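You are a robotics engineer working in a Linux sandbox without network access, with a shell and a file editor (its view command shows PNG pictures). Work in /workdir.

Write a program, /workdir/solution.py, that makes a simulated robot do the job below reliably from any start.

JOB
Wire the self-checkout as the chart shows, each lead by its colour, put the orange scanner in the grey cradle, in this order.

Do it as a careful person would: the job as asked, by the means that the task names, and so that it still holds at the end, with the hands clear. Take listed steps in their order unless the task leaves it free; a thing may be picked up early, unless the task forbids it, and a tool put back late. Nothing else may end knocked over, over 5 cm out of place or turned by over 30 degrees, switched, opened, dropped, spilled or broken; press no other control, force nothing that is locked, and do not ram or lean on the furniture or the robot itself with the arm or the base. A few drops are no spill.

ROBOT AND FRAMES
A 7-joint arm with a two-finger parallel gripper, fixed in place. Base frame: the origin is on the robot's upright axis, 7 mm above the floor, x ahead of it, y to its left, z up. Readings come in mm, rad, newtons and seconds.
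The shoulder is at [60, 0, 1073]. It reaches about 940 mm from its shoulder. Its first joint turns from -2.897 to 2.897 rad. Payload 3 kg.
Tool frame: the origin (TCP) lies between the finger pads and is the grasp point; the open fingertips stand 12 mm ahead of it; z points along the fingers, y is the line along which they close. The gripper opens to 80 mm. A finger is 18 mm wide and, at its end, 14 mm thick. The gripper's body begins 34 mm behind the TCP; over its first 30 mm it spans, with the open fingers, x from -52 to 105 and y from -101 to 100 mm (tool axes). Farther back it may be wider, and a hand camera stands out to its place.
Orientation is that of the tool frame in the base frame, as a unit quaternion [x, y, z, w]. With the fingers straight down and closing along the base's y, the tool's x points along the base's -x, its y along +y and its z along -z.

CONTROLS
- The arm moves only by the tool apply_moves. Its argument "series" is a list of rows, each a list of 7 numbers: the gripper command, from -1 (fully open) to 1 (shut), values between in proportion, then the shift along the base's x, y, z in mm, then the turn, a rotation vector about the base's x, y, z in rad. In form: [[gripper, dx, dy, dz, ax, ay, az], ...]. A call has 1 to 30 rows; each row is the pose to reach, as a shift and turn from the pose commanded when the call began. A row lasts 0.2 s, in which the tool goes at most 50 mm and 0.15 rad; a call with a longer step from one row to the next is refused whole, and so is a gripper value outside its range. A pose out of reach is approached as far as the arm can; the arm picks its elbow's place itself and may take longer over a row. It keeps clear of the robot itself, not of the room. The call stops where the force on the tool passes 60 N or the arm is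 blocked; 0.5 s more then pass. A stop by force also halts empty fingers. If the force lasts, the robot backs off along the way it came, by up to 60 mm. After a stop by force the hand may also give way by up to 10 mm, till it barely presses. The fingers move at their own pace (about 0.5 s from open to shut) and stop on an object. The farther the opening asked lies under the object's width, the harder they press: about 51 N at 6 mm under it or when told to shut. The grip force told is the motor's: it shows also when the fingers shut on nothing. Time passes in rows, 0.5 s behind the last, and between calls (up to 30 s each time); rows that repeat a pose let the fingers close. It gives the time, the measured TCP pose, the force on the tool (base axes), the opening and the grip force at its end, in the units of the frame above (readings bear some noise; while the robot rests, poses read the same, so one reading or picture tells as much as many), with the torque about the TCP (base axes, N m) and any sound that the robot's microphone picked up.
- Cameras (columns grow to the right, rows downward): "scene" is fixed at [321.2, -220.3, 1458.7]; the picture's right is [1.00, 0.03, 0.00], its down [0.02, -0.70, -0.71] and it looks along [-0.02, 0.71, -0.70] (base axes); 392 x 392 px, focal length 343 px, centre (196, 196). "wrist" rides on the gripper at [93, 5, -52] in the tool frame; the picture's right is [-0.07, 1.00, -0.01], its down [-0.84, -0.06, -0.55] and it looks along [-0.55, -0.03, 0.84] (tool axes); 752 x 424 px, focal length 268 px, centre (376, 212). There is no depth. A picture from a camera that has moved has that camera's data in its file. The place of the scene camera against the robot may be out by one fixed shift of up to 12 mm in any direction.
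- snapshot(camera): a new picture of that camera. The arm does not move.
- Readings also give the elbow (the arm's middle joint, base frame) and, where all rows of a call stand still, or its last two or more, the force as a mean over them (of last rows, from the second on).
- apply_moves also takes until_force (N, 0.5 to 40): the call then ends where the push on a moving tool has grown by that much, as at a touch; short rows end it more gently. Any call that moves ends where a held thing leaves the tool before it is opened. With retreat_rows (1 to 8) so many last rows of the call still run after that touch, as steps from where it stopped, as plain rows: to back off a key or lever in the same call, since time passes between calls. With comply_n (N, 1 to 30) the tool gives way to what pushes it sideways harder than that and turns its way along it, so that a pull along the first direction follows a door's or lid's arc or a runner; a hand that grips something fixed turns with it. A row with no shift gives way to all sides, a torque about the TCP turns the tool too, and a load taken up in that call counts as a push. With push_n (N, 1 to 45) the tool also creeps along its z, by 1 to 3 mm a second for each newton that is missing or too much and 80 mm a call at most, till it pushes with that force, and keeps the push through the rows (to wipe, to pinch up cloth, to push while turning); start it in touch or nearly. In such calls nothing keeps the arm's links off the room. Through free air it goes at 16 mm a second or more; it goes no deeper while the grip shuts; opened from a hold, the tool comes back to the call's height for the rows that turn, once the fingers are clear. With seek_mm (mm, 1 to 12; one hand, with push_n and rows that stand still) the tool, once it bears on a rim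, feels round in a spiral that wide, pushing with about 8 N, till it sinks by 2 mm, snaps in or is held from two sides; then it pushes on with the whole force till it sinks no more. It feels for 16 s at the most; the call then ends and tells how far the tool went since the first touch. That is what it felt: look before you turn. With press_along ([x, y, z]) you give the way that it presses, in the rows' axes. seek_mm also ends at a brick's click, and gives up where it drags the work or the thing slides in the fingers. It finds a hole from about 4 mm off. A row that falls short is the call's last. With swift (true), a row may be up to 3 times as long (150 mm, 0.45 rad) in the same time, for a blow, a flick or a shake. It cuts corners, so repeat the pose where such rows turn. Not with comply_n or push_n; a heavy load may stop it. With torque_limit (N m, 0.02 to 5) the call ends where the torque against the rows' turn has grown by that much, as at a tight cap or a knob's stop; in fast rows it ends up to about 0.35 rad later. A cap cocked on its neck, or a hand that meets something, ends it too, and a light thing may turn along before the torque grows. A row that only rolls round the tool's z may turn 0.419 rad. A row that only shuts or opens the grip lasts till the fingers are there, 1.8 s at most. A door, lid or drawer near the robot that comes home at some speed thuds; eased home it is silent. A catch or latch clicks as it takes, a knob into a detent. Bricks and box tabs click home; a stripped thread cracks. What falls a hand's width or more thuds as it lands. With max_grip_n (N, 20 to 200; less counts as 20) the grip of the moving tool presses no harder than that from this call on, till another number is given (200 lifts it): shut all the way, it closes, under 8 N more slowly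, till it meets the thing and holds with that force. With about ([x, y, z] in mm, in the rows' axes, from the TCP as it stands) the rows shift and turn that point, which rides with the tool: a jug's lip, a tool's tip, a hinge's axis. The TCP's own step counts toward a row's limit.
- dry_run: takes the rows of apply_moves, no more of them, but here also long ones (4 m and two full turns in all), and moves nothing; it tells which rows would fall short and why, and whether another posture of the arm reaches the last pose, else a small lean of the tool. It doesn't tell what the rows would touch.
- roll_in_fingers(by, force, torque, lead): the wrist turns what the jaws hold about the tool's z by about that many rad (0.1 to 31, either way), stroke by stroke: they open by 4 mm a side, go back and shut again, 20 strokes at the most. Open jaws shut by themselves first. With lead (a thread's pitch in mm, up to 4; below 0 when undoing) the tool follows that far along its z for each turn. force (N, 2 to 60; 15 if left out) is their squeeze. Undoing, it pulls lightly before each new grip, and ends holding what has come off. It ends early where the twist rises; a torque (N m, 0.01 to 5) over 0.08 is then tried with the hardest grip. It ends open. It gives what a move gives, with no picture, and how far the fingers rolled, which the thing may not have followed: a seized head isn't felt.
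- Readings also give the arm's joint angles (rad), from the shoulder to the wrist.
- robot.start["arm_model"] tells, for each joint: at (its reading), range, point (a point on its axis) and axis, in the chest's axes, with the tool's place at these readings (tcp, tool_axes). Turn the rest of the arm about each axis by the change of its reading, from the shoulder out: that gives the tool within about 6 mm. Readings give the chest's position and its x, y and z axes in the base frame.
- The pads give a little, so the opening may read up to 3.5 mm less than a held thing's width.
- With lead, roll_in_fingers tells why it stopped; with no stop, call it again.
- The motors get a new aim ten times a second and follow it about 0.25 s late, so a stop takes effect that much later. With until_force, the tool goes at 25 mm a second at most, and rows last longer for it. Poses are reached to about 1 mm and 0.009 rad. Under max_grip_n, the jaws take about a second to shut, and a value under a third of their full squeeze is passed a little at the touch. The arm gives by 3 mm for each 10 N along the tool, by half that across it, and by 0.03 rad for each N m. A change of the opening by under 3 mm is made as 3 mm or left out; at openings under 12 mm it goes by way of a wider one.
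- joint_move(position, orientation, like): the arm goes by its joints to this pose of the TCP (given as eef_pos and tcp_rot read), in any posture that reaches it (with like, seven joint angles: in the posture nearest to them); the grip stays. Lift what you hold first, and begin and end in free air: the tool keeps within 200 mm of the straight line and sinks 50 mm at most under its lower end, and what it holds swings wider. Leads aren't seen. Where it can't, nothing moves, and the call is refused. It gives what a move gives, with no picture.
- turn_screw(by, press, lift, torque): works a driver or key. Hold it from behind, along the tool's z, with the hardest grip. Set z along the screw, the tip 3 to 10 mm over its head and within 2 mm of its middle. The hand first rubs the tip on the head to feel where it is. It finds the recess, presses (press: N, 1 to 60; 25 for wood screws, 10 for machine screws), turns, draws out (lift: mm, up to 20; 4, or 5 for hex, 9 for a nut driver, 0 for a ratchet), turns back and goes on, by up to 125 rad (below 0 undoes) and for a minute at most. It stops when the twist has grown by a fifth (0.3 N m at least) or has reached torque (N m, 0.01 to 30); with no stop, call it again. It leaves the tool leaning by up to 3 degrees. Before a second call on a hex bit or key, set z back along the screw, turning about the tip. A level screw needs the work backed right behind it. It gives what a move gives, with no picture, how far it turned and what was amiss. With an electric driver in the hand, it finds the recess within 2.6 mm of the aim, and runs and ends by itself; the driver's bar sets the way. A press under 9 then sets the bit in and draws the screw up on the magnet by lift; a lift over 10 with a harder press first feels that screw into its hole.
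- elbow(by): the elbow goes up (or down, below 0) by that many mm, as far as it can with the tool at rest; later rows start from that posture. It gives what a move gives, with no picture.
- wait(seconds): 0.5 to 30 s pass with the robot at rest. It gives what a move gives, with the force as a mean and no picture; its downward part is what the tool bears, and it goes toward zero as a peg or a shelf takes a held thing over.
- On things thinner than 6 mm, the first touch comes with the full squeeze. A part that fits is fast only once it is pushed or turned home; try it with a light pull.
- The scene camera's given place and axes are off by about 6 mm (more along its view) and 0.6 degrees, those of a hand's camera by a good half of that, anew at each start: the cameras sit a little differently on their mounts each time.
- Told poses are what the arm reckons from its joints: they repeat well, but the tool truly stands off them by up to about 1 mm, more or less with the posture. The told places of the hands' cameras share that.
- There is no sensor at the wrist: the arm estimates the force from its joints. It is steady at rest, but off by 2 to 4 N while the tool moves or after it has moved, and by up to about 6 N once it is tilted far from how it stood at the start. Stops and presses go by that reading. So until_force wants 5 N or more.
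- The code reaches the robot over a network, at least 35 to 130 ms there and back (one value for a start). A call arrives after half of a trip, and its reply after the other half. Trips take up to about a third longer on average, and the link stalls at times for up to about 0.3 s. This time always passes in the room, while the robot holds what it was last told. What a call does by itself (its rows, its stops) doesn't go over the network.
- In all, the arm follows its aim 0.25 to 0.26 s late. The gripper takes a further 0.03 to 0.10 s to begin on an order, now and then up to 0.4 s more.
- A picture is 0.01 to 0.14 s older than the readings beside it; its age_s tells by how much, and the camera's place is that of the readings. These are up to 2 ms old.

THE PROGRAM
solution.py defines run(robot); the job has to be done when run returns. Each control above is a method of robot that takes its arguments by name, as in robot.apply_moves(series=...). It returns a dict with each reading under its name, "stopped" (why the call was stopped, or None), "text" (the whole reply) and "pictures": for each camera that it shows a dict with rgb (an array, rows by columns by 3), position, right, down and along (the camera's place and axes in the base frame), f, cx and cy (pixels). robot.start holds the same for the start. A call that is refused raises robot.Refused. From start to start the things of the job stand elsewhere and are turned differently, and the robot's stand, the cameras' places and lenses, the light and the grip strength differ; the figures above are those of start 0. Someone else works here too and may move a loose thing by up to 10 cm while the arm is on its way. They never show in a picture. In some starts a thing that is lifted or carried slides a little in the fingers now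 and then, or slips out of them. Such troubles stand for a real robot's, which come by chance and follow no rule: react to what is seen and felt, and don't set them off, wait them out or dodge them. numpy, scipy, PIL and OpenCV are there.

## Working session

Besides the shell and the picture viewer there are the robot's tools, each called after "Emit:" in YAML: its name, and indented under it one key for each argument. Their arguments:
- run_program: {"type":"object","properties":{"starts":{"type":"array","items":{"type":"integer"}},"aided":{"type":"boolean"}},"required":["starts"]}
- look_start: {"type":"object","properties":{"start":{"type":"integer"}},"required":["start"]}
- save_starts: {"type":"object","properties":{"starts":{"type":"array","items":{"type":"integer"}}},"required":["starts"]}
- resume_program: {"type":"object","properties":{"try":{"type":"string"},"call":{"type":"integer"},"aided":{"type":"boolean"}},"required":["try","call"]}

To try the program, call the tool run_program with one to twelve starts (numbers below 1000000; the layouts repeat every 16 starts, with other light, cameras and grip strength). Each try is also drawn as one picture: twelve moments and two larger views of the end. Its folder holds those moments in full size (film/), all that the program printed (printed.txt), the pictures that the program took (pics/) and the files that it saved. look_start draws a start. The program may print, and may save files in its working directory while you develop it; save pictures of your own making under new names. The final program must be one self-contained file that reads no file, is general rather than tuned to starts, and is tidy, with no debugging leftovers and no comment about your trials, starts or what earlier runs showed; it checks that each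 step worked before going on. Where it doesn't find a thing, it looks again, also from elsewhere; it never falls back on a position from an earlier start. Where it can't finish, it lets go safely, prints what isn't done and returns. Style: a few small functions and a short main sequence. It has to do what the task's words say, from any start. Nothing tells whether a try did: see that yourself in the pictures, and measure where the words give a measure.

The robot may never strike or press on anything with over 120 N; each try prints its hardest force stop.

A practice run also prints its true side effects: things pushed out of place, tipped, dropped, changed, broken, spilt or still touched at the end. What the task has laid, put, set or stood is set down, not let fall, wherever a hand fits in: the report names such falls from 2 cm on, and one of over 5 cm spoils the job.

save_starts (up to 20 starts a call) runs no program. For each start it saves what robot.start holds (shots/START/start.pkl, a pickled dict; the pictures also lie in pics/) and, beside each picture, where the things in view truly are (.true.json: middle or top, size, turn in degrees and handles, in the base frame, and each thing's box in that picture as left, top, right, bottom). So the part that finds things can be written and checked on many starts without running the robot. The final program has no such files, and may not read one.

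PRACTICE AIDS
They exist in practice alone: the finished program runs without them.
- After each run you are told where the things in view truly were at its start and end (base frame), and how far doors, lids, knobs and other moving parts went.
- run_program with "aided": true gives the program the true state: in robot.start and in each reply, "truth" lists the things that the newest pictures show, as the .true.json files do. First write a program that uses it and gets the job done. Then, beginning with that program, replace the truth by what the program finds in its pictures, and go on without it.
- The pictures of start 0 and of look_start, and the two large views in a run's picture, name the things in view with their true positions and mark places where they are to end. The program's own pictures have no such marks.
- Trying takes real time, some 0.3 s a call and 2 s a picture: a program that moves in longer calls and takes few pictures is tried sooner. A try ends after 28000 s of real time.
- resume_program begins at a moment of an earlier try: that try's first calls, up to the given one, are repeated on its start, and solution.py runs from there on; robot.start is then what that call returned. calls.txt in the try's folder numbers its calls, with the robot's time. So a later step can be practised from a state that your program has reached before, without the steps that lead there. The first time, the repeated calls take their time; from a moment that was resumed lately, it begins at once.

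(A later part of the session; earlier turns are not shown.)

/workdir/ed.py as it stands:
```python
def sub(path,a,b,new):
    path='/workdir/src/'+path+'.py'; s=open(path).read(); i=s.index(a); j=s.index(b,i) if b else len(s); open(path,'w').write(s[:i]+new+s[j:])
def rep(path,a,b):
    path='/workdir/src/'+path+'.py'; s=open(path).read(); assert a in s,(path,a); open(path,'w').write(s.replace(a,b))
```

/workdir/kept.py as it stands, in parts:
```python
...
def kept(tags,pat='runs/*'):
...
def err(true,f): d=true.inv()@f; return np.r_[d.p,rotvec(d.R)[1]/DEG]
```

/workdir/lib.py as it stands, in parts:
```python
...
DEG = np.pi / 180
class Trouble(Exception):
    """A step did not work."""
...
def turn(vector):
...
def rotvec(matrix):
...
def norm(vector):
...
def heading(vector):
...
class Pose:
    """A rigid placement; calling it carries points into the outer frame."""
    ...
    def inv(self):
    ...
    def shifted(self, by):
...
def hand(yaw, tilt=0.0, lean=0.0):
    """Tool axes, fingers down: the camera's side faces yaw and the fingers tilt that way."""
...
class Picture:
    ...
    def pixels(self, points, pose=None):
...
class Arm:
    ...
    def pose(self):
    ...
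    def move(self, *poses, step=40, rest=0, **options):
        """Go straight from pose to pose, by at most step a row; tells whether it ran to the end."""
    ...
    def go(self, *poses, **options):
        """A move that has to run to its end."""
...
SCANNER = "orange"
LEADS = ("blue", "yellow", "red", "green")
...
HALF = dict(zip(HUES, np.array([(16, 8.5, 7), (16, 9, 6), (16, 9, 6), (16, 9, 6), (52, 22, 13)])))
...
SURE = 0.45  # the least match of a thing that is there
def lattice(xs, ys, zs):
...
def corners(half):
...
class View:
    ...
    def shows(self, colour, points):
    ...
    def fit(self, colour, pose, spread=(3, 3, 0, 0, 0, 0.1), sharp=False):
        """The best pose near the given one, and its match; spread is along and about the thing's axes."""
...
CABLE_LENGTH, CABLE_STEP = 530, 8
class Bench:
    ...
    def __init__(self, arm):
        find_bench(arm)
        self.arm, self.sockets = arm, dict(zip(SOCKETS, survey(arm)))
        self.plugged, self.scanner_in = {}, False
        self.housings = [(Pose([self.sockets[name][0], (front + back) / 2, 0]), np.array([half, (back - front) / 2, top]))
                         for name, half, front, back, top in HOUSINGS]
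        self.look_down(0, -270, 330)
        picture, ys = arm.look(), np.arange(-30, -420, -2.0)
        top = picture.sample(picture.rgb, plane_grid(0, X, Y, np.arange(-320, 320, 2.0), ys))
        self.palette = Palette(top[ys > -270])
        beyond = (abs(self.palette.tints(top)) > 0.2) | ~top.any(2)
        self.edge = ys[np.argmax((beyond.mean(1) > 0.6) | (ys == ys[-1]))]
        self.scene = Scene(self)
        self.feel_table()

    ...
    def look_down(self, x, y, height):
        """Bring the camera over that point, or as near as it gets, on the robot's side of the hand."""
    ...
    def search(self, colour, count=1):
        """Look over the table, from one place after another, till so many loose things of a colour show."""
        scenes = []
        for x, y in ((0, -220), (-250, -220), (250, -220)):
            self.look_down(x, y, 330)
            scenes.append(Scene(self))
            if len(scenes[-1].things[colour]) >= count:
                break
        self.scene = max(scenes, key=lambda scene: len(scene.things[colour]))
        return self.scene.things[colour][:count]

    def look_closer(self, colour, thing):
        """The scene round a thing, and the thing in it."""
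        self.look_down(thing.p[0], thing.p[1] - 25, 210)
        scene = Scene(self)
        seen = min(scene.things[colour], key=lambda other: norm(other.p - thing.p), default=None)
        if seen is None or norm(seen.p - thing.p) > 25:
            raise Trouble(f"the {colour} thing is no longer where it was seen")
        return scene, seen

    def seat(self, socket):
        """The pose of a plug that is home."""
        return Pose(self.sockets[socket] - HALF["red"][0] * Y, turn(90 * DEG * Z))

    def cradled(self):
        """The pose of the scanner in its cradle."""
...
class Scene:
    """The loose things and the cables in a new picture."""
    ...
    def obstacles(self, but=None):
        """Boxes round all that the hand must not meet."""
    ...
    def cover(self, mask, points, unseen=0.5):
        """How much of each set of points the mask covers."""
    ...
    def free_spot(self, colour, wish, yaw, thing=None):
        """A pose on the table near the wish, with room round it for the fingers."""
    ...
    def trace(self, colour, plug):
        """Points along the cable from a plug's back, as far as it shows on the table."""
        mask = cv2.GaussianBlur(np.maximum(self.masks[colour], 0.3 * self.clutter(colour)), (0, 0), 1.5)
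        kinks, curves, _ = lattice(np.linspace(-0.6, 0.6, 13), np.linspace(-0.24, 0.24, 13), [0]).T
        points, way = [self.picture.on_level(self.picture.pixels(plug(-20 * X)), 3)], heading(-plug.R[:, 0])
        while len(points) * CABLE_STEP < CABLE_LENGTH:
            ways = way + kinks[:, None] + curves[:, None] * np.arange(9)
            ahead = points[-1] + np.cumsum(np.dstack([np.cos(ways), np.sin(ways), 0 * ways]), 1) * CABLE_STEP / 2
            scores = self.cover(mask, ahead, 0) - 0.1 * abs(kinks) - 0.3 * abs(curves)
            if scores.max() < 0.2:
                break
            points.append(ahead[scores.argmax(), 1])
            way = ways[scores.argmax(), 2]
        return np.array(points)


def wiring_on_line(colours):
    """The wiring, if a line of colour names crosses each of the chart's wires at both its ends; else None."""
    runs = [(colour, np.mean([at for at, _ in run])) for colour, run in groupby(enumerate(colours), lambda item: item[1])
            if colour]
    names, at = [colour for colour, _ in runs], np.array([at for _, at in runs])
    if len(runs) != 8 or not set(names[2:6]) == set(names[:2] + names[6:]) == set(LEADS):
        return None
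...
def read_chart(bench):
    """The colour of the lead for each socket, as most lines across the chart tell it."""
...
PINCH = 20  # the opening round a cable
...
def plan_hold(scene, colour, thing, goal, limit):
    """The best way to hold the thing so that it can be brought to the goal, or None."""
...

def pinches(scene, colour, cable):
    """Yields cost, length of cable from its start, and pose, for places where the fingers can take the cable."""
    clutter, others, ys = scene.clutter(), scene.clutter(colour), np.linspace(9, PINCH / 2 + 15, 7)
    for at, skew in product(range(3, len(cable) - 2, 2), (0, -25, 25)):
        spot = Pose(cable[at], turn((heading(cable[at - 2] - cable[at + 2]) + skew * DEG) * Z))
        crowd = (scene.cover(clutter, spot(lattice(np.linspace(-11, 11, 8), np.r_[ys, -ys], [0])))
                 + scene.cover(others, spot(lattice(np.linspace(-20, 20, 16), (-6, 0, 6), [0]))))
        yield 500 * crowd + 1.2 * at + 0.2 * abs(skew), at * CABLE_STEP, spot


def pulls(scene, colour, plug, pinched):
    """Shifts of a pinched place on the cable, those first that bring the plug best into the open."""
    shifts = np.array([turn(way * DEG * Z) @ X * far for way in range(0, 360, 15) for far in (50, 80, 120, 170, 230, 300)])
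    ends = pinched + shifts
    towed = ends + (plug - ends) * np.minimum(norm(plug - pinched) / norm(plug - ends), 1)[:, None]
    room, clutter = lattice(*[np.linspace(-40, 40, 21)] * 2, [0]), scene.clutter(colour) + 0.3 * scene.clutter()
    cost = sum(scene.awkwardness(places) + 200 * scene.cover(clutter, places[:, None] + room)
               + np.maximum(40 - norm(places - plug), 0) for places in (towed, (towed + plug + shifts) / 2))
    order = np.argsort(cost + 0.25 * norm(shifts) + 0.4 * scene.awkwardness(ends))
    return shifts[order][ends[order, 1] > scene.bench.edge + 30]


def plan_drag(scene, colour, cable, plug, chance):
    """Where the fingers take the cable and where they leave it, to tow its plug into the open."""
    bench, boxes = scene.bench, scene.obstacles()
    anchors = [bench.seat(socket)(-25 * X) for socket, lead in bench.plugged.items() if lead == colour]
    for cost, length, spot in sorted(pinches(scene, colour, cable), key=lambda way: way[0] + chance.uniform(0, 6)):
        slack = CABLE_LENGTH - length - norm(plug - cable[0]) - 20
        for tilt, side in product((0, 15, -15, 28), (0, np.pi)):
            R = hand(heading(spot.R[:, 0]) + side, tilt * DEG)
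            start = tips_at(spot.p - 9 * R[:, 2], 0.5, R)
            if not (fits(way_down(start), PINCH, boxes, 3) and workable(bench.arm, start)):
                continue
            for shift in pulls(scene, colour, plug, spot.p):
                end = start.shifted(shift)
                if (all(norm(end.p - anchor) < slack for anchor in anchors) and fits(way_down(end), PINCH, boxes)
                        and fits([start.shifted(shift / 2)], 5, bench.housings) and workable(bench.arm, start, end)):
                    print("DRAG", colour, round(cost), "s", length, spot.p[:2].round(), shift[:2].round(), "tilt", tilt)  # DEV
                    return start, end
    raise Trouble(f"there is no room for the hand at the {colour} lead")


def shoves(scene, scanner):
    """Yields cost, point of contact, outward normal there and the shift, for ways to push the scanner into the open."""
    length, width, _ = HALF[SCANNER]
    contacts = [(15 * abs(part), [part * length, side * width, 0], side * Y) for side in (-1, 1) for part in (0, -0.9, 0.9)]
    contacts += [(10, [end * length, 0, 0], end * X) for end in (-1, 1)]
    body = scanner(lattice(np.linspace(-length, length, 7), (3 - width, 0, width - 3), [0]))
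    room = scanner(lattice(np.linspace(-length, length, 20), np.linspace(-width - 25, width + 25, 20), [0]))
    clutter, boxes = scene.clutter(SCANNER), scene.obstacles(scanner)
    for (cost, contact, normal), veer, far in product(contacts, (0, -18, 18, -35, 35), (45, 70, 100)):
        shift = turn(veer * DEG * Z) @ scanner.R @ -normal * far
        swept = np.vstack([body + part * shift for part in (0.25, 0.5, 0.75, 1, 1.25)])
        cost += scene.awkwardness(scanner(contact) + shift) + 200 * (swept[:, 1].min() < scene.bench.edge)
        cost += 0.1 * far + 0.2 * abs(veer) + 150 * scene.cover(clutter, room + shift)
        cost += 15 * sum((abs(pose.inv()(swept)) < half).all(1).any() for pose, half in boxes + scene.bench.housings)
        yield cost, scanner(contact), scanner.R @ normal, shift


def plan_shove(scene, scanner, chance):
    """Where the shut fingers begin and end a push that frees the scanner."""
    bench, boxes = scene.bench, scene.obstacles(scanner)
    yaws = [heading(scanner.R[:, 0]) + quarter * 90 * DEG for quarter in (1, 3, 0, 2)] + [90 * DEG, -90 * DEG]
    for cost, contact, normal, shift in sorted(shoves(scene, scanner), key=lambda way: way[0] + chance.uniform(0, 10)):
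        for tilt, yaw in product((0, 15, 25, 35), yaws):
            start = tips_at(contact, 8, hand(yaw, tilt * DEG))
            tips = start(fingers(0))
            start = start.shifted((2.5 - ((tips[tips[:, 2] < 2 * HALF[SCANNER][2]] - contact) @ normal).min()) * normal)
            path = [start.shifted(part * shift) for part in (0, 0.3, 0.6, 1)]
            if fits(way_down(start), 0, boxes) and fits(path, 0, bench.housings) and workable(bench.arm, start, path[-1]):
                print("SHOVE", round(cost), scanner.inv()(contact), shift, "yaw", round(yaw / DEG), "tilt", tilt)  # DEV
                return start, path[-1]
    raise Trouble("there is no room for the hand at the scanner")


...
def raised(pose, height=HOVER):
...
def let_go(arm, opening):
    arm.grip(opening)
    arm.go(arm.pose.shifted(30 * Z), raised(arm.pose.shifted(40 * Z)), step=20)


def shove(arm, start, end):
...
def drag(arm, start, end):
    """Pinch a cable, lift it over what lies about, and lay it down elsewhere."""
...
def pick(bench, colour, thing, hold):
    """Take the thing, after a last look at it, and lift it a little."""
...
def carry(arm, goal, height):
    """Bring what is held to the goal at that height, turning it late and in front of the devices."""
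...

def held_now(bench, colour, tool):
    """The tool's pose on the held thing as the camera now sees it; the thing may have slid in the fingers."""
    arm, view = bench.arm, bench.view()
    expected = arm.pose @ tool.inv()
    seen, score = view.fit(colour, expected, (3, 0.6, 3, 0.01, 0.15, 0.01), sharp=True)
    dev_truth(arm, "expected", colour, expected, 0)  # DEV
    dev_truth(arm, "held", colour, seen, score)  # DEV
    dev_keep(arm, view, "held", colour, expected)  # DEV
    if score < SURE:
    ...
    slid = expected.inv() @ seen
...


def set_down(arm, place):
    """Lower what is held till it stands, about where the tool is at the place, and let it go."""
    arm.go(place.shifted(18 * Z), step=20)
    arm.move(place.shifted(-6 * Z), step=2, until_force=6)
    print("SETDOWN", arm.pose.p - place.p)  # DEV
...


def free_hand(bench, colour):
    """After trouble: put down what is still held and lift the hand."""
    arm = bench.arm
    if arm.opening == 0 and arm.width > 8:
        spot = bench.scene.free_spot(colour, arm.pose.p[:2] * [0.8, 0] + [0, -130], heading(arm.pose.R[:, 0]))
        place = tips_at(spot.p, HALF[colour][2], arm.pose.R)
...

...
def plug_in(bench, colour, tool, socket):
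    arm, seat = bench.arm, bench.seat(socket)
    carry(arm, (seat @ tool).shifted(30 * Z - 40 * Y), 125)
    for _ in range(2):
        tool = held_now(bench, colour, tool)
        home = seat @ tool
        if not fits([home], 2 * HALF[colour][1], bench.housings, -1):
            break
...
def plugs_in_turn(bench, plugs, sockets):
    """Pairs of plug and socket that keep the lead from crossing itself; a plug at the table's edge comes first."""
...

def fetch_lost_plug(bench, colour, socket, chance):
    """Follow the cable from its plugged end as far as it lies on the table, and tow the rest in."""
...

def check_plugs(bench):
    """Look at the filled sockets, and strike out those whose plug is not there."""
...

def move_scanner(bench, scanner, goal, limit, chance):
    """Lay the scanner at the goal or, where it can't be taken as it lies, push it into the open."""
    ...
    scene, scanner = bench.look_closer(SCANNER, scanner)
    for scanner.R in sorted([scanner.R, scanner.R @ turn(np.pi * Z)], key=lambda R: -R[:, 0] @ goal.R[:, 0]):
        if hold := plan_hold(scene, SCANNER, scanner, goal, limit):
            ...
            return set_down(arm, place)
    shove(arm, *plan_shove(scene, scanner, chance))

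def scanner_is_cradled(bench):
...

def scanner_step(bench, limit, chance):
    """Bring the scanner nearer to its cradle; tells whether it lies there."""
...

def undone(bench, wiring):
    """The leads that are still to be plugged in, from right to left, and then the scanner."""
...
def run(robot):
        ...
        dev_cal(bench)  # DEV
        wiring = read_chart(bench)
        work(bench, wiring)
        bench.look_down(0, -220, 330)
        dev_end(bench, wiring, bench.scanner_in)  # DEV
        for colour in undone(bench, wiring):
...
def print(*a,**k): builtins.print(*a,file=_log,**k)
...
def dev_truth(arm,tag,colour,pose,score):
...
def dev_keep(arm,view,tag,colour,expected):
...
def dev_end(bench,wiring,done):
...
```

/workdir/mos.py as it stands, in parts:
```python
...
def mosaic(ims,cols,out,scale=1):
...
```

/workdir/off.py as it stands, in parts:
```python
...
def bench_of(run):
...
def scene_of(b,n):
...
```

```bash
cd /workdir && ./sm runs/013_*; python3 ov.py runs/013_start39 0 400 3 0.6; cat ov.py
```

```text
013_start34 #38 blue [98 -113] 175 router | H 0 -3 1 29 0 B10 | ok | #61 blue [168 -178] 146 port 5 | H 20 1 1 29 12 B10 | PUSH [0 -2 1] 0 | ok | #93 green [-32 -266] -4 terminal | H 20 -3 5 30 0 A10 | ok | #114 green [41 -251] -98 port 4 | H 0 -3 1 30 0 B10 | ok | #135 yellow [-144 -111] 30 reader | H 25 -8 5 30 0 A28 | ok | #158 yellow [-125 -127] 3 port 2 | H 0 -3 1 30 0 A10 | ok | #179 red [183 -264] -140 printer | H 3 -8 1 30 0 B18 | ok | #201 red [75 -191] 22 port 1 | DRAG red 8 s 56 [5 -219] [-69 -40] tilt 0 | #214 red [8 -234] 18 port 1 | H 0 -3 1 30 0 A10 | ok | H 8 -10 12 60 0 A10 | SETDOWN [0 0 0] | CRADLE [3. -0.12 0.] 0.7101581477227195 | RESULT 8 True 438
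013_start37 #38 blue [36 -72] 176 router | #40 blue [10 -109] 176 port 5 | H 4 -3 1 23 0 B10 | ok | #60 blue [25 -69] 167 router | DRAG blue 16 s 24 [68 -78] [21 -77] tilt -15 | !#66 fingers came down on something | #69 blue [25 -65] 165 router | DRAG blue 23 s 120 [161 -95] [85 -85] tilt -15 | #82 blue [137 -38] 127 router | DRAG blue 6 s 40 [174 -84] [-60 -104] tilt -15 | #95 blue [67 -111] 150 router | H 6 -3 1 23 0 B10 | PUSH [1 -7 0] 0 | PUSH [1 -6 -10] 0 | !#124 blue plug did not snap into router | SETDOWN [1 1 -6] | #132 blue [313 -74] 66 router | H 0 -3 1 29 0 B10 | ok | #152 green [-151 -279] -33 terminal | H 0 -3 1 30 0 A10 | ok | #174 green [-76 -165] 105 port 4 | H 0 -3 1 30 0 A10 | ok | #194 yellow [-178 -75] 9 reader | #196 yellow [-156 -150] 2 port 2 | H 0 -3 1 30 0 B10 | ok | #216 yellow [-164 -51] 83 reader | H 3 -8 1 30 0 A18 | ok | #236 red [80 -196] 164 port 1 | #238 red [78 -228] 142 printer | DRAG red 4 s 24 [123 -207] [164 44] tilt 0 | #252 red [246 -137] 145 port 1 | H 19 -8 1 24 0 [-37] B10 | ok | #273 red [49 -237] 137 printer | DRAG red 4 s 24 [83 -264] [57 57] tilt 0 | #286 red [86 -211] 180 printer | H 21 -8 1 30 12 B18 | ok | H 0 -10 12 60 0 A10 | SETDOWN [0 1 1] | CRADLE [2.87 0.13 0.] 0.8068589871673248 | RESULT 8 True 585
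013_start39 SHOVE 48 [-47 -22 0] [-52 -85 0] yaw 436 tilt 15 | #48 blue [183 -28] -179 router | #50 blue [92 -116] -177 port 5 | H 0 -3 1 29 0 B10 | ok | #71 blue [178 -24] 170 router | DRAG blue 45 s 88 [281 -53] [-85 -147] tilt -15 | #85 blue [173 -85] 125 router | H 0 -3 1 29 0 B10 | ok | #107 green [-218 -175] -29 terminal | #109 green [-132 -184] 0 port 4 | H 0 -3 1 30 0 A10 | ok | #129 green [-197 -170] 90 terminal | H 13 -8 1 30 0 [-37] A0 | ok | #152 yellow [24 -89] 94 reader | #154 yellow [46 -108] 80 port 2 | DRAG yellow 182 s 40 [28 -150] [-77 -21] tilt 0 | !#160 fingers came down on something | #163 yellow [24 -89] 93 reader | #165 yellow [46 -108] 80 port 2 | DRAG yellow 179 s 40 [28 -150] [-77 -21] tilt 0 | !#171 fingers came down on something | #174 yellow [24 -89] 93 reader | #176 yellow [45 -108] 80 port 2 | DRAG yellow 181 s 40 [28 -150] [-77 -21] tilt 0 | !#182 fingers came down on something | #185 yellow [23 -89] 94 reader | #187 yellow [45 -107] 79 port 2 | DRAG yellow 183 s 40 [28 -150] [-77 -21] tilt 0 | !#193 fingers came down on something | #196 yellow [23 -89] 94 port 2 | #198 yellow [33 -136] -93 reader | !#200 yellow thing is no longer where it was seen | #203 yellow [23 -89] 93 port 2 | #205 yellow [33 -136] -92 reader | !#207 yellow thing is no longer where it was seen | #210 yellow [23 -89] 94 reader | #212 yellow [45 -107] 81 port 2 | DRAG yellow 198 s 40 [27 -150] [-77 -21] tilt 0 | !#218 fingers came down on something | #221 yellow [23 -90] 92 reader | #223 yellow [45 -107] 81 port 2 | DRAG yellow 184 s 40 [29 -150] [-77 -21] tilt 0 | !#229 fingers came down on something | #232 yellow [23 -90] 93 reader | #234 yellow [45 -107] 82 port 2 | DRAG yellow 192 s 40 [27 -150] [-77 -21] tilt 0 | !#240 fingers came down on something | #243 red [64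 -208] -144 port 1 | H 33 -3 5 30 0 [-32] B10 | ok | #265 red [91 -269] -173 printer | H 13 -8 1 30 0 [-37] B18 | ok | H 0 -10 12 60 0 A10 | SETDOWN [0 1 0] | CRADLE [1.79 0.33 0.] 0.6660359283804744 | RESULT 6 True 505 | Not done: yellow lead is not plugged in
12
# mosaic of a run's overview pictures: ov.py run [first last cols scale]
import sys,glob,json,cv2,numpy as np
from mos import mosaic
run=sys.argv[1]; a,b,cols,scale=(list(map(float,sys.argv[2:]))+[0,1e9,4,.5][len(sys.argv)-2:])
fs=sorted(glob.glob(run+'/pics/*_wrist.png'),key=lambda f:int(f.split('/')[-1].split('_')[0]))
J=[json.load(open(f[:-4]+'.json')) for f in fs]
z=np.array([j['position'][2] for j in J]); top=np.sort(z[14:])[-2]
ims=[];last=None
for f,h in zip(fs,z):
    n=int(f.split('/')[-1].split('_')[0])
    if abs(h-top)<8 and a<=n<=b:
        i=cv2.imread(f)[20:370]
        g=cv2.GaussianBlur(i,(0,0),4).astype(int)
        if last is not None and (abs(g-last).max(2)>18).sum()<2500: continue
        last=g; i=i.copy(); cv2.putText(i,str(n),(3,24),0,.9,(255,255,255),2); ims.append(i)
print(len(ims)); mosaic(ims[:24],int(cols),'v/a.png',scale)
```

View /workdir/v/a.png

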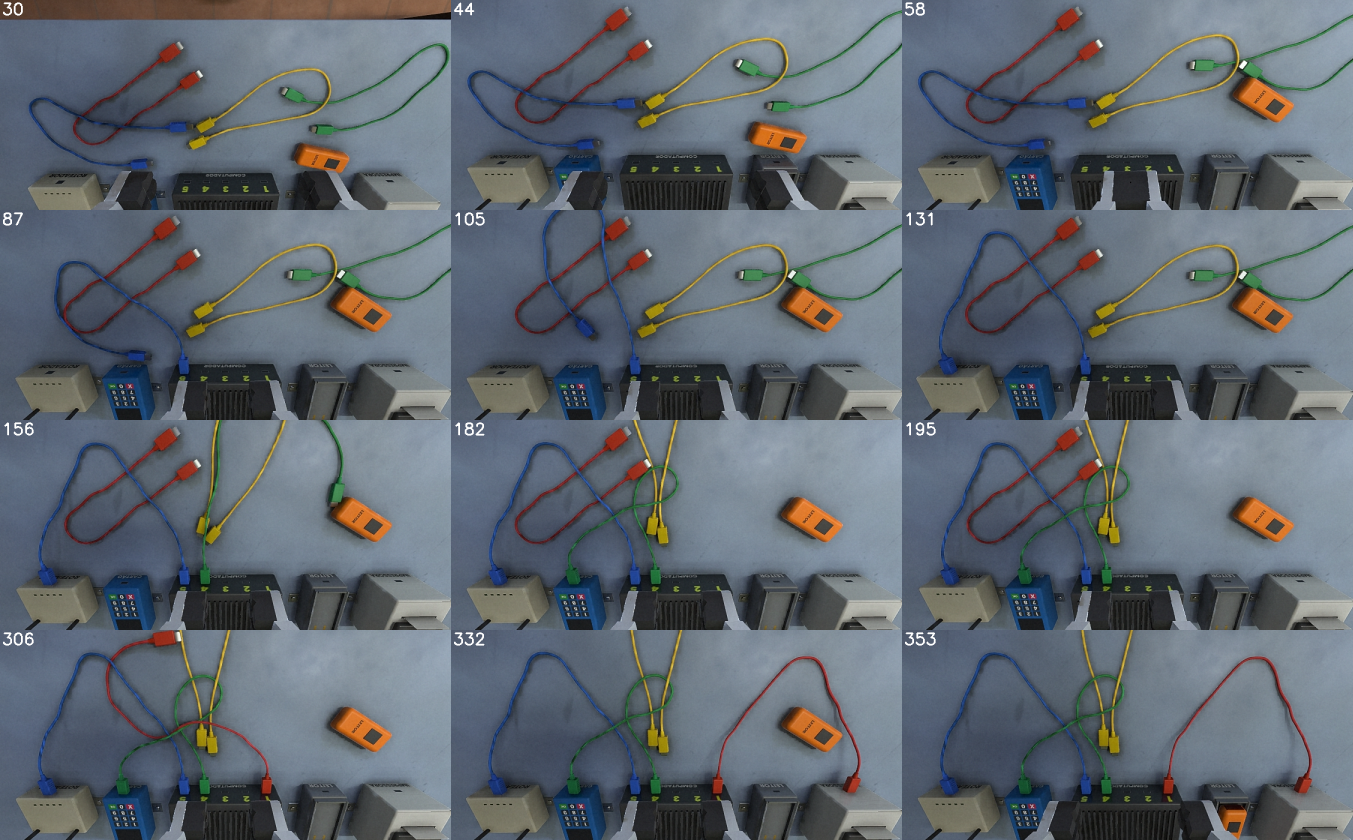

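```bash
cd /workdir && cat > t6.py <<'E'
from kept import *
D=kept(['held']); rng=np.random.default_rng(0)
ims=[]
for n,c,v,tool,exp,true in D:
    f0,s0=v.fit(c,exp,(.7,.6,.5,.01,.015,.01),True)
    f,s=v.fit(c,exp,(5,.6,3,.01,.15,.01),True); e=err(true,f); e0=err(true,exp)
    if abs(e[3])>4 or abs(e[:3]).max()>2 or abs(e0[3])>4 or abs(e0[:3]).max()>2 or s-s0>.06:
        print(n,c,'nominal',e0.round(1),round(s0,2),'fit',e.round(1),round(s,2))
        p=v.picture; q=p.pixels(true.p); S=5; x0,y0=(q-[40,40]).astype(int)
        im=cv2.resize(p.rgb[y0:y0+80,x0:x0+80,::-1],None,fx=S,fy=S,interpolation=cv2.INTER_CUBIC)
        for pose,col in((true,(255,255,255)),(f,(0,0,255))):
            for u in (p.pixels(pose(corners(HALF[c])))-[x0,y0]+.5)*S: cv2.circle(im,tuple(u.astype(int)),2,col,-1)
        cv2.putText(im,n,(3,20),0,.6,(255,255,255),1); ims.append(im)
mosaic(ims,5,'v/a.png',.7)
E
python3 t6.py
```

```text
013_34:82 blue nominal [ 1.1 -0.4 -0.5 -5.3] 0.82 fit [-0.8 -0.5  0.6 -2.4] 0.83
013_34:104 green nominal [ 0.6 -0.2  1.2  4.1] 0.68 fit [ 0.5 -0.1 -0.8  1.2] 0.87
013_34:147 yellow nominal [-13.8  -0.2  -0.3  -1.1] 0.52 fit [ 0.6  0.2  1.4 -6.5] 0.81
013_37:106 blue nominal [ 0.9  0.  -0.1 -5. ] 0.81 fit [-0.7 -0.   0.2  7.6] 0.89
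013_37:116 blue nominal [-0.3  0.3 -4.2 15. ] 0.82 fit [ 0.5  0.4 -4.3 15.7] 0.82
013_37:207 yellow nominal [1.3 0.4 1.8 4. ] 0.95 fit [0.5 0.1 1.3 0. ] 0.96
old blue nominal [ 0.4  0.1 -0.5 -4.1] 0.89 fit [ 0.4  0.   0.9 -1.1] 0.89
old blue nominal [  3.2  -0.2  -2.3 -16.3] 0.5 fit [0.1 0.1 1.3 0.7] 0.89
old red nominal [-1.1  0.3  1.2  4.7] 0.87 fit [-0.   0.1  1.   0.6] 0.89
old green nominal [-0.1  0.5  0.2 -0. ] 0.8 fit [ 2.9 -0.   0.9 -2. ] 0.81
old yellow nominal [ 0.  -0.4  0.6 -0.1] 0.81 fit [ 2.1 -0.9  1.7 -4.1] 0.82
```

View /workdir/v/a.png

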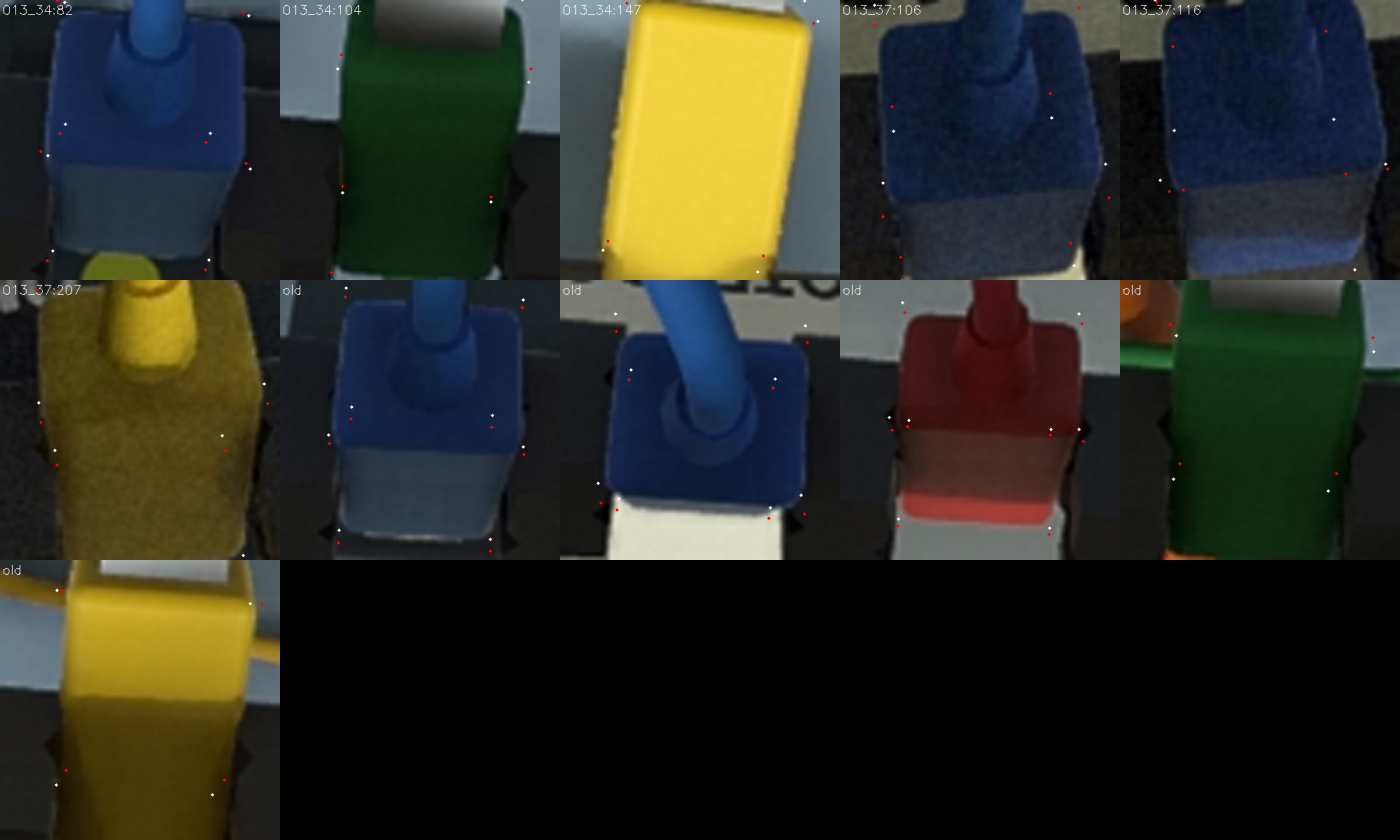

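```bash
cd /workdir && cat > t7.py <<'E'
from off import *
b=bench_of('runs/013_start39'); b.plugged={'port 5':'blue','router':'blue','port 4':'green','card terminal':'green'}
ims=[]
for n in (154,156):
    s=scene_of(b,n); im=s.picture.rgb[...,::-1].copy()
    for p in s.things['yellow']:
        c=s.trace('yellow',p); print(len(c),sorted([round(x[0]) for x in pinches(s,'yellow',c)])[:5])
        for u in s.picture.pixels(c): cv2.circle(im,tuple(u.astype(int)),2,(255,0,255),-1)
    ims.append(im)
mosaic(ims,2,'v/a.png',1)
E
python3 t7.py
```

```text
  scene y(25,-90,94/74) y(45,-110,78/70)
8 [104, 139, 182, 190, 194]
6 [220, 249, 253]
  scene y(25,-90,95/74) y(45,-109,77/69)
10 [105, 132, 151, 172, 172]
7 [157, 159, 188]
```

View /workdir/v/a.png

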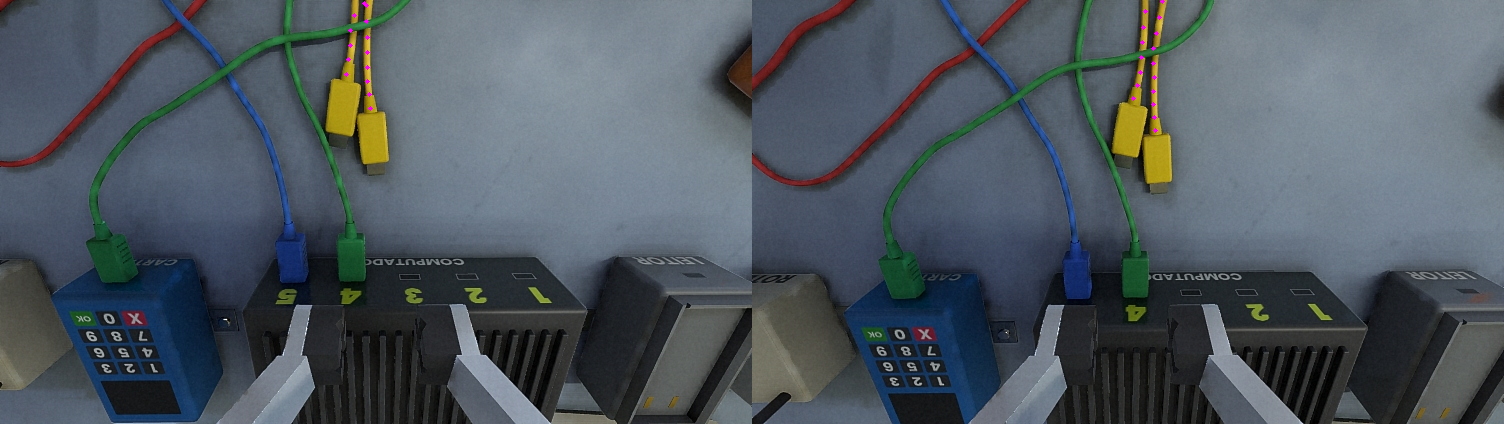

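```bash
cd /workdir && cat > e1.py <<'E'
from ed import *
sub('g_act','def held_now','def set_down','''def held_now(bench, colour, tool, doubt=0.12):
    """The tool's pose on the held thing: as planned, unless the camera shows beyond doubt that it has slid."""
    arm, view = bench.arm, bench.view()
    expected = arm.pose @ tool.inv()
    unmoved = view.fit(colour, expected, (0.7, 0.6, 0.5, 0.01, 0.015, 0.01), sharp=True)[1]
    seen, score = view.fit(colour, expected, (5, 0.6, 3, 0.01, 0.15, 0.01), sharp=True)
    dev_truth(arm, "expected", colour, expected, unmoved)  # DEV
    dev_truth(arm, "held", colour, seen, score)  # DEV
    dev_keep(arm, view, "held", colour, expected)  # DEV
    if score < SURE:
        raise Trouble(f"the {colour} thing sits badly in the fingers")
    slid = expected.inv() @ seen
    if score > unmoved + doubt: print("SLID", slid.p, rotvec(slid.R)[1] / DEG)  # DEV
    return Pose(slid.p * [1, 0, 1], turn(rotvec(slid.R) * Y)).inv() @ tool if score > unmoved + doubt else tool


''')
rep('g_act','''    for _ in range(2):
        tool = held_now(bench, colour, tool)
        home = seat @ tool
''','''    for doubt in (0.12, 0):
        home = seat @ held_now(bench, colour, tool, doubt)
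''')
rep('g_act','''    carry(arm, (seat @ tool).shifted(30 * Z - 40 * Y), 125)''','''    carry(arm, (seat @ tool).shifted(30 * Z - 40 * Y), min(80 + 0.15 * norm(seat.p - arm.pose.p), 140))''')
sub('g_act','def fetch_lost_plug','def check_plugs','''def lost_end(scene, colour, socket):
    """The cable from where it goes out of sight back to its socket, and a guess at its loose plug's place."""
    cable = scene.trace(colour, scene.bench.seat(socket))[::-1]
    if len(cable) < 8:
        raise Trouble(f"the loose end of the {colour} lead is not found")
    onward = -Y if cable[0, 1] < scene.bench.edge + 25 else (cable[0] - cable[1]) / CABLE_STEP
    print("FETCH", len(cable), cable[0])  # DEV
    return cable, cable[0] + onward * (CABLE_LENGTH + 20 - len(cable) * CABLE_STEP)


def tow(bench, colour, x):
    """Take the lead, which lies about at x, by its cable and tow a loose plug into the open."""
    bench.look_down(x, -220, 310)
    scene = Scene(bench)
    ends = [(scene.trace(colour, plug), plug.p) for plug in scene.things[colour]]
    start, end = plan_drag(scene, colour, ends or [lost_end(scene, colour, socket) for socket in bench.filled(colour)])
    bench.touched.append(start.p)
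    drag(bench.arm, start, end)


def wire_step(bench, colour, limit):
    """Plug in one end of a lead or, where neither can be taken as it lies, tow one into the open."""
    empty = bench.empty(colour)
    plugs = bench.scene.things[colour][:len(empty)]
    for plug, socket in plugs_in_turn(bench, plugs, empty):
        print("NEXT", colour, plug.p, round(heading(plug.R[:, 0]) / DEG), socket, "t", bench.arm.reading["t"])  # DEV
        scene, plug = bench.look_closer(colour, plug)
        if plug and (hold := plan_hold(scene, colour, plug, bench.seat(socket), limit)):
            pick(bench, colour, plug, hold)
            return plug_in(bench, colour, hold.tool, socket)
    for plug in plugs or map(bench.seat, bench.filled(colour)):
        return tow(bench, colour, plug.p[0])
    raise Trouble(f"the {colour} lead is not found")


''')
sub('g_act','def move_scanner','    for scanner.R','''def move_scanner(bench, scanner, goal, limit):
    """Lay the scanner at the goal or, where it can't be taken as it lies, push it into the open."""
    arm = bench.arm
    scene, scanner = bench.look_closer(SCANNER, scanner)
    if not scanner:
        raise Trouble("the scanner is no longer where it was seen")
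''')
rep('g_act','''    shove(arm, *plan_shove(scene, scanner, chance))''','''    start, end = plan_shove(scene, scanner)
    bench.touched.append(start.p)
    shove(arm, start, end)''')
sub('g_act','def scanner_step','def run','''def scanner_step(bench, limit):
    """Bring the scanner nearer to its cradle, and note whether it lies there."""
    leaning = bench.cradled() @ Pose(1.5 * Z, turn(4 * DEG * X))  # keeps the hand off the printer
    for scanner in bench.scene.things[SCANNER]:
        move_scanner(bench, scanner, leaning, limit)
    bench.scanner_in = scanner_is_cradled(bench)


# ---------------------------------------------------------------- the job

def undone(bench):
    """The leads that are still to be plugged in, from right to left, and then the scanner."""
    leads = [colour for socket, colour in reversed(bench.wiring.items()) if socket.startswith("port")]
    return [colour for colour in leads if bench.empty(colour)] + [SCANNER] * (not bench.scanner_in)


def step(bench, colour, later, limit):
    """One step of the work on a thing, or on what is in its way."""
    scene = bench.search(colour, len(bench.empty(colour)) or 1)
    if colour == SCANNER:
        return scanner_step(bench, limit)
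    for scanner in scene.things[SCANNER]:
        if scanner(corners(HALF[SCANNER]))[:, 1].max() > -60:
            return move_scanner(bench, scanner, scene.free_spot(SCANNER, [0, bench.edge], 0, scanner), limit)
    # A wholly loose lead that lies on this one would be swept along, so one end of it goes in first.
    on_top = [other for other in later if len(bench.empty(other)) == 2 and scene.lies_on(other, colour)]
    if on_top: print("ONTOP", on_top)  # DEV
    wire_step(bench, (on_top + [colour])[0], limit)


def work(bench):
    """Do step after step, checking each, till all is done or has been tried too often."""
    tries, failures = Counter(), 0
    while todo := [colour for colour in undone(bench) if tries[colour] < 12]:
        colour, *later = todo
        tries[colour] += 1
        try:
            step(bench, colour, later, 0 if failures % 3 == 2 else 27 + 8 * tries[colour])
            failures = 0
        except Trouble as trouble:
            print("Trying again:", trouble)
            failures += 1
            free_hand(bench)
        if bench.arm.heard.pop("pop", 0) or colour != SCANNER and bench.plugged == bench.wiring:
            check_plugs(bench)


''')
rep('g_act','''        wiring = read_chart(bench)
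        work(bench, wiring)''','''        bench.wiring = read_chart(bench)
        work(bench)''')
rep('g_act','dev_end(bench, wiring,','dev_end(bench, bench.wiring,')
rep('g_act','undone(bench, wiring)','undone(bench)')
rep('g_act','''def free_hand(bench, colour):
    """After trouble: put down what is still held and lift the hand."""
    arm = bench.arm
    if arm.opening == 0 and arm.width > 8:
''','''def free_hand(bench):
    """After trouble: put down what is still held and lift the hand."""
    arm = bench.arm
    if arm.opening == 0 and arm.width > 8:
        colour = min(HALF, key=lambda colour: abs(2 * HALF[colour][1] - arm.width))
''')
rep('g_act','''    arm.go(place.shifted(18 * Z), step=20)
    arm.move(place.shifted(-6 * Z), step=2, until_force=6)''','''    if arm.move(place.shifted(18 * Z), step=20):
        arm.move(place.shifted(-6 * Z), step=2, until_force=6)''')
rep('g_act','''    arm.go(arm.pose.shifted(30 * Z), raised(arm.pose.shifted(40 * Z)), step=20)''','''    arm.move(arm.pose.shifted(30 * Z), raised(arm.pose.shifted(40 * Z)), step=20)''')
rep('e_bench','''        self.plugged, self.scanner_in = {}, False
''','''        self.wiring, self.plugged, self.scanner_in, self.touched = {}, {}, False, []
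''')
rep('e_bench','''        return self.scene.things[colour][:count]
''','''        return self.scene
''')
sub('e_bench','        """The scene round a thing, and','    def seat','''        """The scene round a thing, and the thing in it if it is still there."""
        self.look_down(thing.p[0], thing.p[1] - 25, 210)
        scene = Scene(self)
        near = [other for other in scene.things[colour] if norm(other.p - thing.p) < 25]
        return scene, min(near, key=lambda other: norm(other.p - thing.p), default=None)

    def filled(self, colour):
        return [socket for socket, lead in self.plugged.items() if lead == colour]

    def empty(self, colour):
        return [socket for socket, lead in self.wiring.items() if lead == colour and socket not in self.plugged]

    def tries_at(self, place):
        """How often the fingers have gone down about there to tow or push something."""
        return sum(norm((place - earlier)[:2]) < 20 for earlier in self.touched)

''')
rep('e_bench','''        return np.array(points)

''','''        return np.array(points)

    def lies_on(self, upper, lower):
        """Whether one lead hides the other's cable anywhere."""
        cables = [self.trace(lower, plug) for plug in self.things[lower]]
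        return any(self.view.shows(upper, np.linspace(cable[:-1], cable[1:], 8)).max() > 0.8
                   for cable in cables if len(cable) > 1 and self.things[upper])

''')
sub('f_plan','def pinches','def pulls','''def pinches(scene, colour, ends):
    """Yields cost and pose where the fingers can take a cable, the plug that it tows and the length left behind."""
    clutter, others, ys = scene.clutter(), scene.clutter(colour), np.linspace(9, PINCH / 2 + 15, 7)
    for cable, plug in ends:
        for at, skew in product(range(3, len(cable) - 2, 2), (0, -25, 25)):
            spot = Pose(cable[at], turn((heading(cable[at - 2] - cable[at + 2]) + skew * DEG) * Z))
            crowd = (scene.cover(clutter, spot(lattice(np.linspace(-11, 11, 8), np.r_[ys, -ys], [0])))
                     + scene.cover(others, spot(lattice(np.linspace(-20, 20, 16), (-6, 0, 6), [0]))))
            cost = 500 * crowd + 1.2 * at + 0.2 * abs(skew) + 30 * scene.bench.tries_at(spot.p)
            yield cost, spot, plug, CABLE_LENGTH - at * CABLE_STEP - norm(plug - cable[0]) - 20


''')
sub('f_plan','def plan_drag','        for tilt, side in','''def plan_drag(scene, colour, ends):
    """Where the fingers take a lead and where they leave it, to tow one of its ends into the open."""
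    bench, boxes = scene.bench, scene.obstacles()
    anchors = [bench.seat(socket)(-25 * X) for socket in bench.filled(colour)]
    for cost, spot, plug, slack in sorted(pinches(scene, colour, ends), key=lambda way: way[0]):
''')
rep('f_plan','"s", length,','"slack", round(slack),')
rep('f_plan','def plan_shove(scene, scanner, chance):','def plan_shove(scene, scanner):')
rep('f_plan','key=lambda way: way[0] + chance.uniform(0, 10)','key=lambda way: way[0]')
rep('f_plan','''150 * scene.cover(clutter, room + shift)''','''150 * scene.cover(clutter, room + shift) + 30 * scene.bench.tries_at(scanner(contact))''')
E
python3 e1.py && ./mk && sed -i 's/NEXT|HOLD/NEXT|SLID|ONTOP|HOLD/' sm && cat > t7.py <<'E'
from off import *
b=bench_of('runs/013_start39'); b.touched=[]; b.plugged={'port 5':'blue','router':'blue','port 4':'green','card terminal':'green'}
s=scene_of(b,152); plan_drag(s,'yellow',[(s.trace('yellow',p),p.p) for p in s.things['yellow']])
b.plugged={'port 5':'blue','router':'blue'}
s=scene_of(b,107); print([(u,l) for u in LEADS for l in LEADS if u!=l and s.lies_on(u,l)])
for r in sorted(glob.glob('runs/007*')):
    b=bench_of(r); n=[int(l.split()[0][1:]) for l in open(r+'/log.txt') if 'snap wrist' in l][14]
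    s=scene_of(b,n); print(r,n,[(u,l) for u in LEADS for l in LEADS if u!=l and s.lies_on(u,l)])
E
python3 t7.py | cut -c1-150
```

```text
  scene y(24,-89,94/66) y(46,-108,80/61) r(92,-254,-146/93) r(63,-208,-145/92) o(-248,-122,151/90)
DRAG yellow 18 slack 371 [  51. -243.] [-170.    0.] tilt 0
  scene y(40,-118,31/83) y(58,-79,25/82) r(92,-254,-147/93) r(63,-207,-147/91) g(-132,-184,-0/95) g(-218,-175,-29/85) o(-248,-122,151/89)
[('yellow', 'green')]Traceback (most recent call last):
  File "/workdir/t7.py", line 7, in <module>
    b=bench_of(r); n=[int(l.split()[0][1:]) for l in open(r+'/log.txt') if 'snap wrist' in l][14]
  File "/workdir/off.py", line 7, in bench_of
    c=pickle.load(open(run+'/cal.pkl','rb')); fp,fR,cp,cR,S,table,hues,edge=c[:8]
                  ~~~~^^^^^^^^^^^^^^^^^^^^^
FileNotFoundError: [Errno 2] No such file or directory: 'runs/007_start32/cal.pkl'
```

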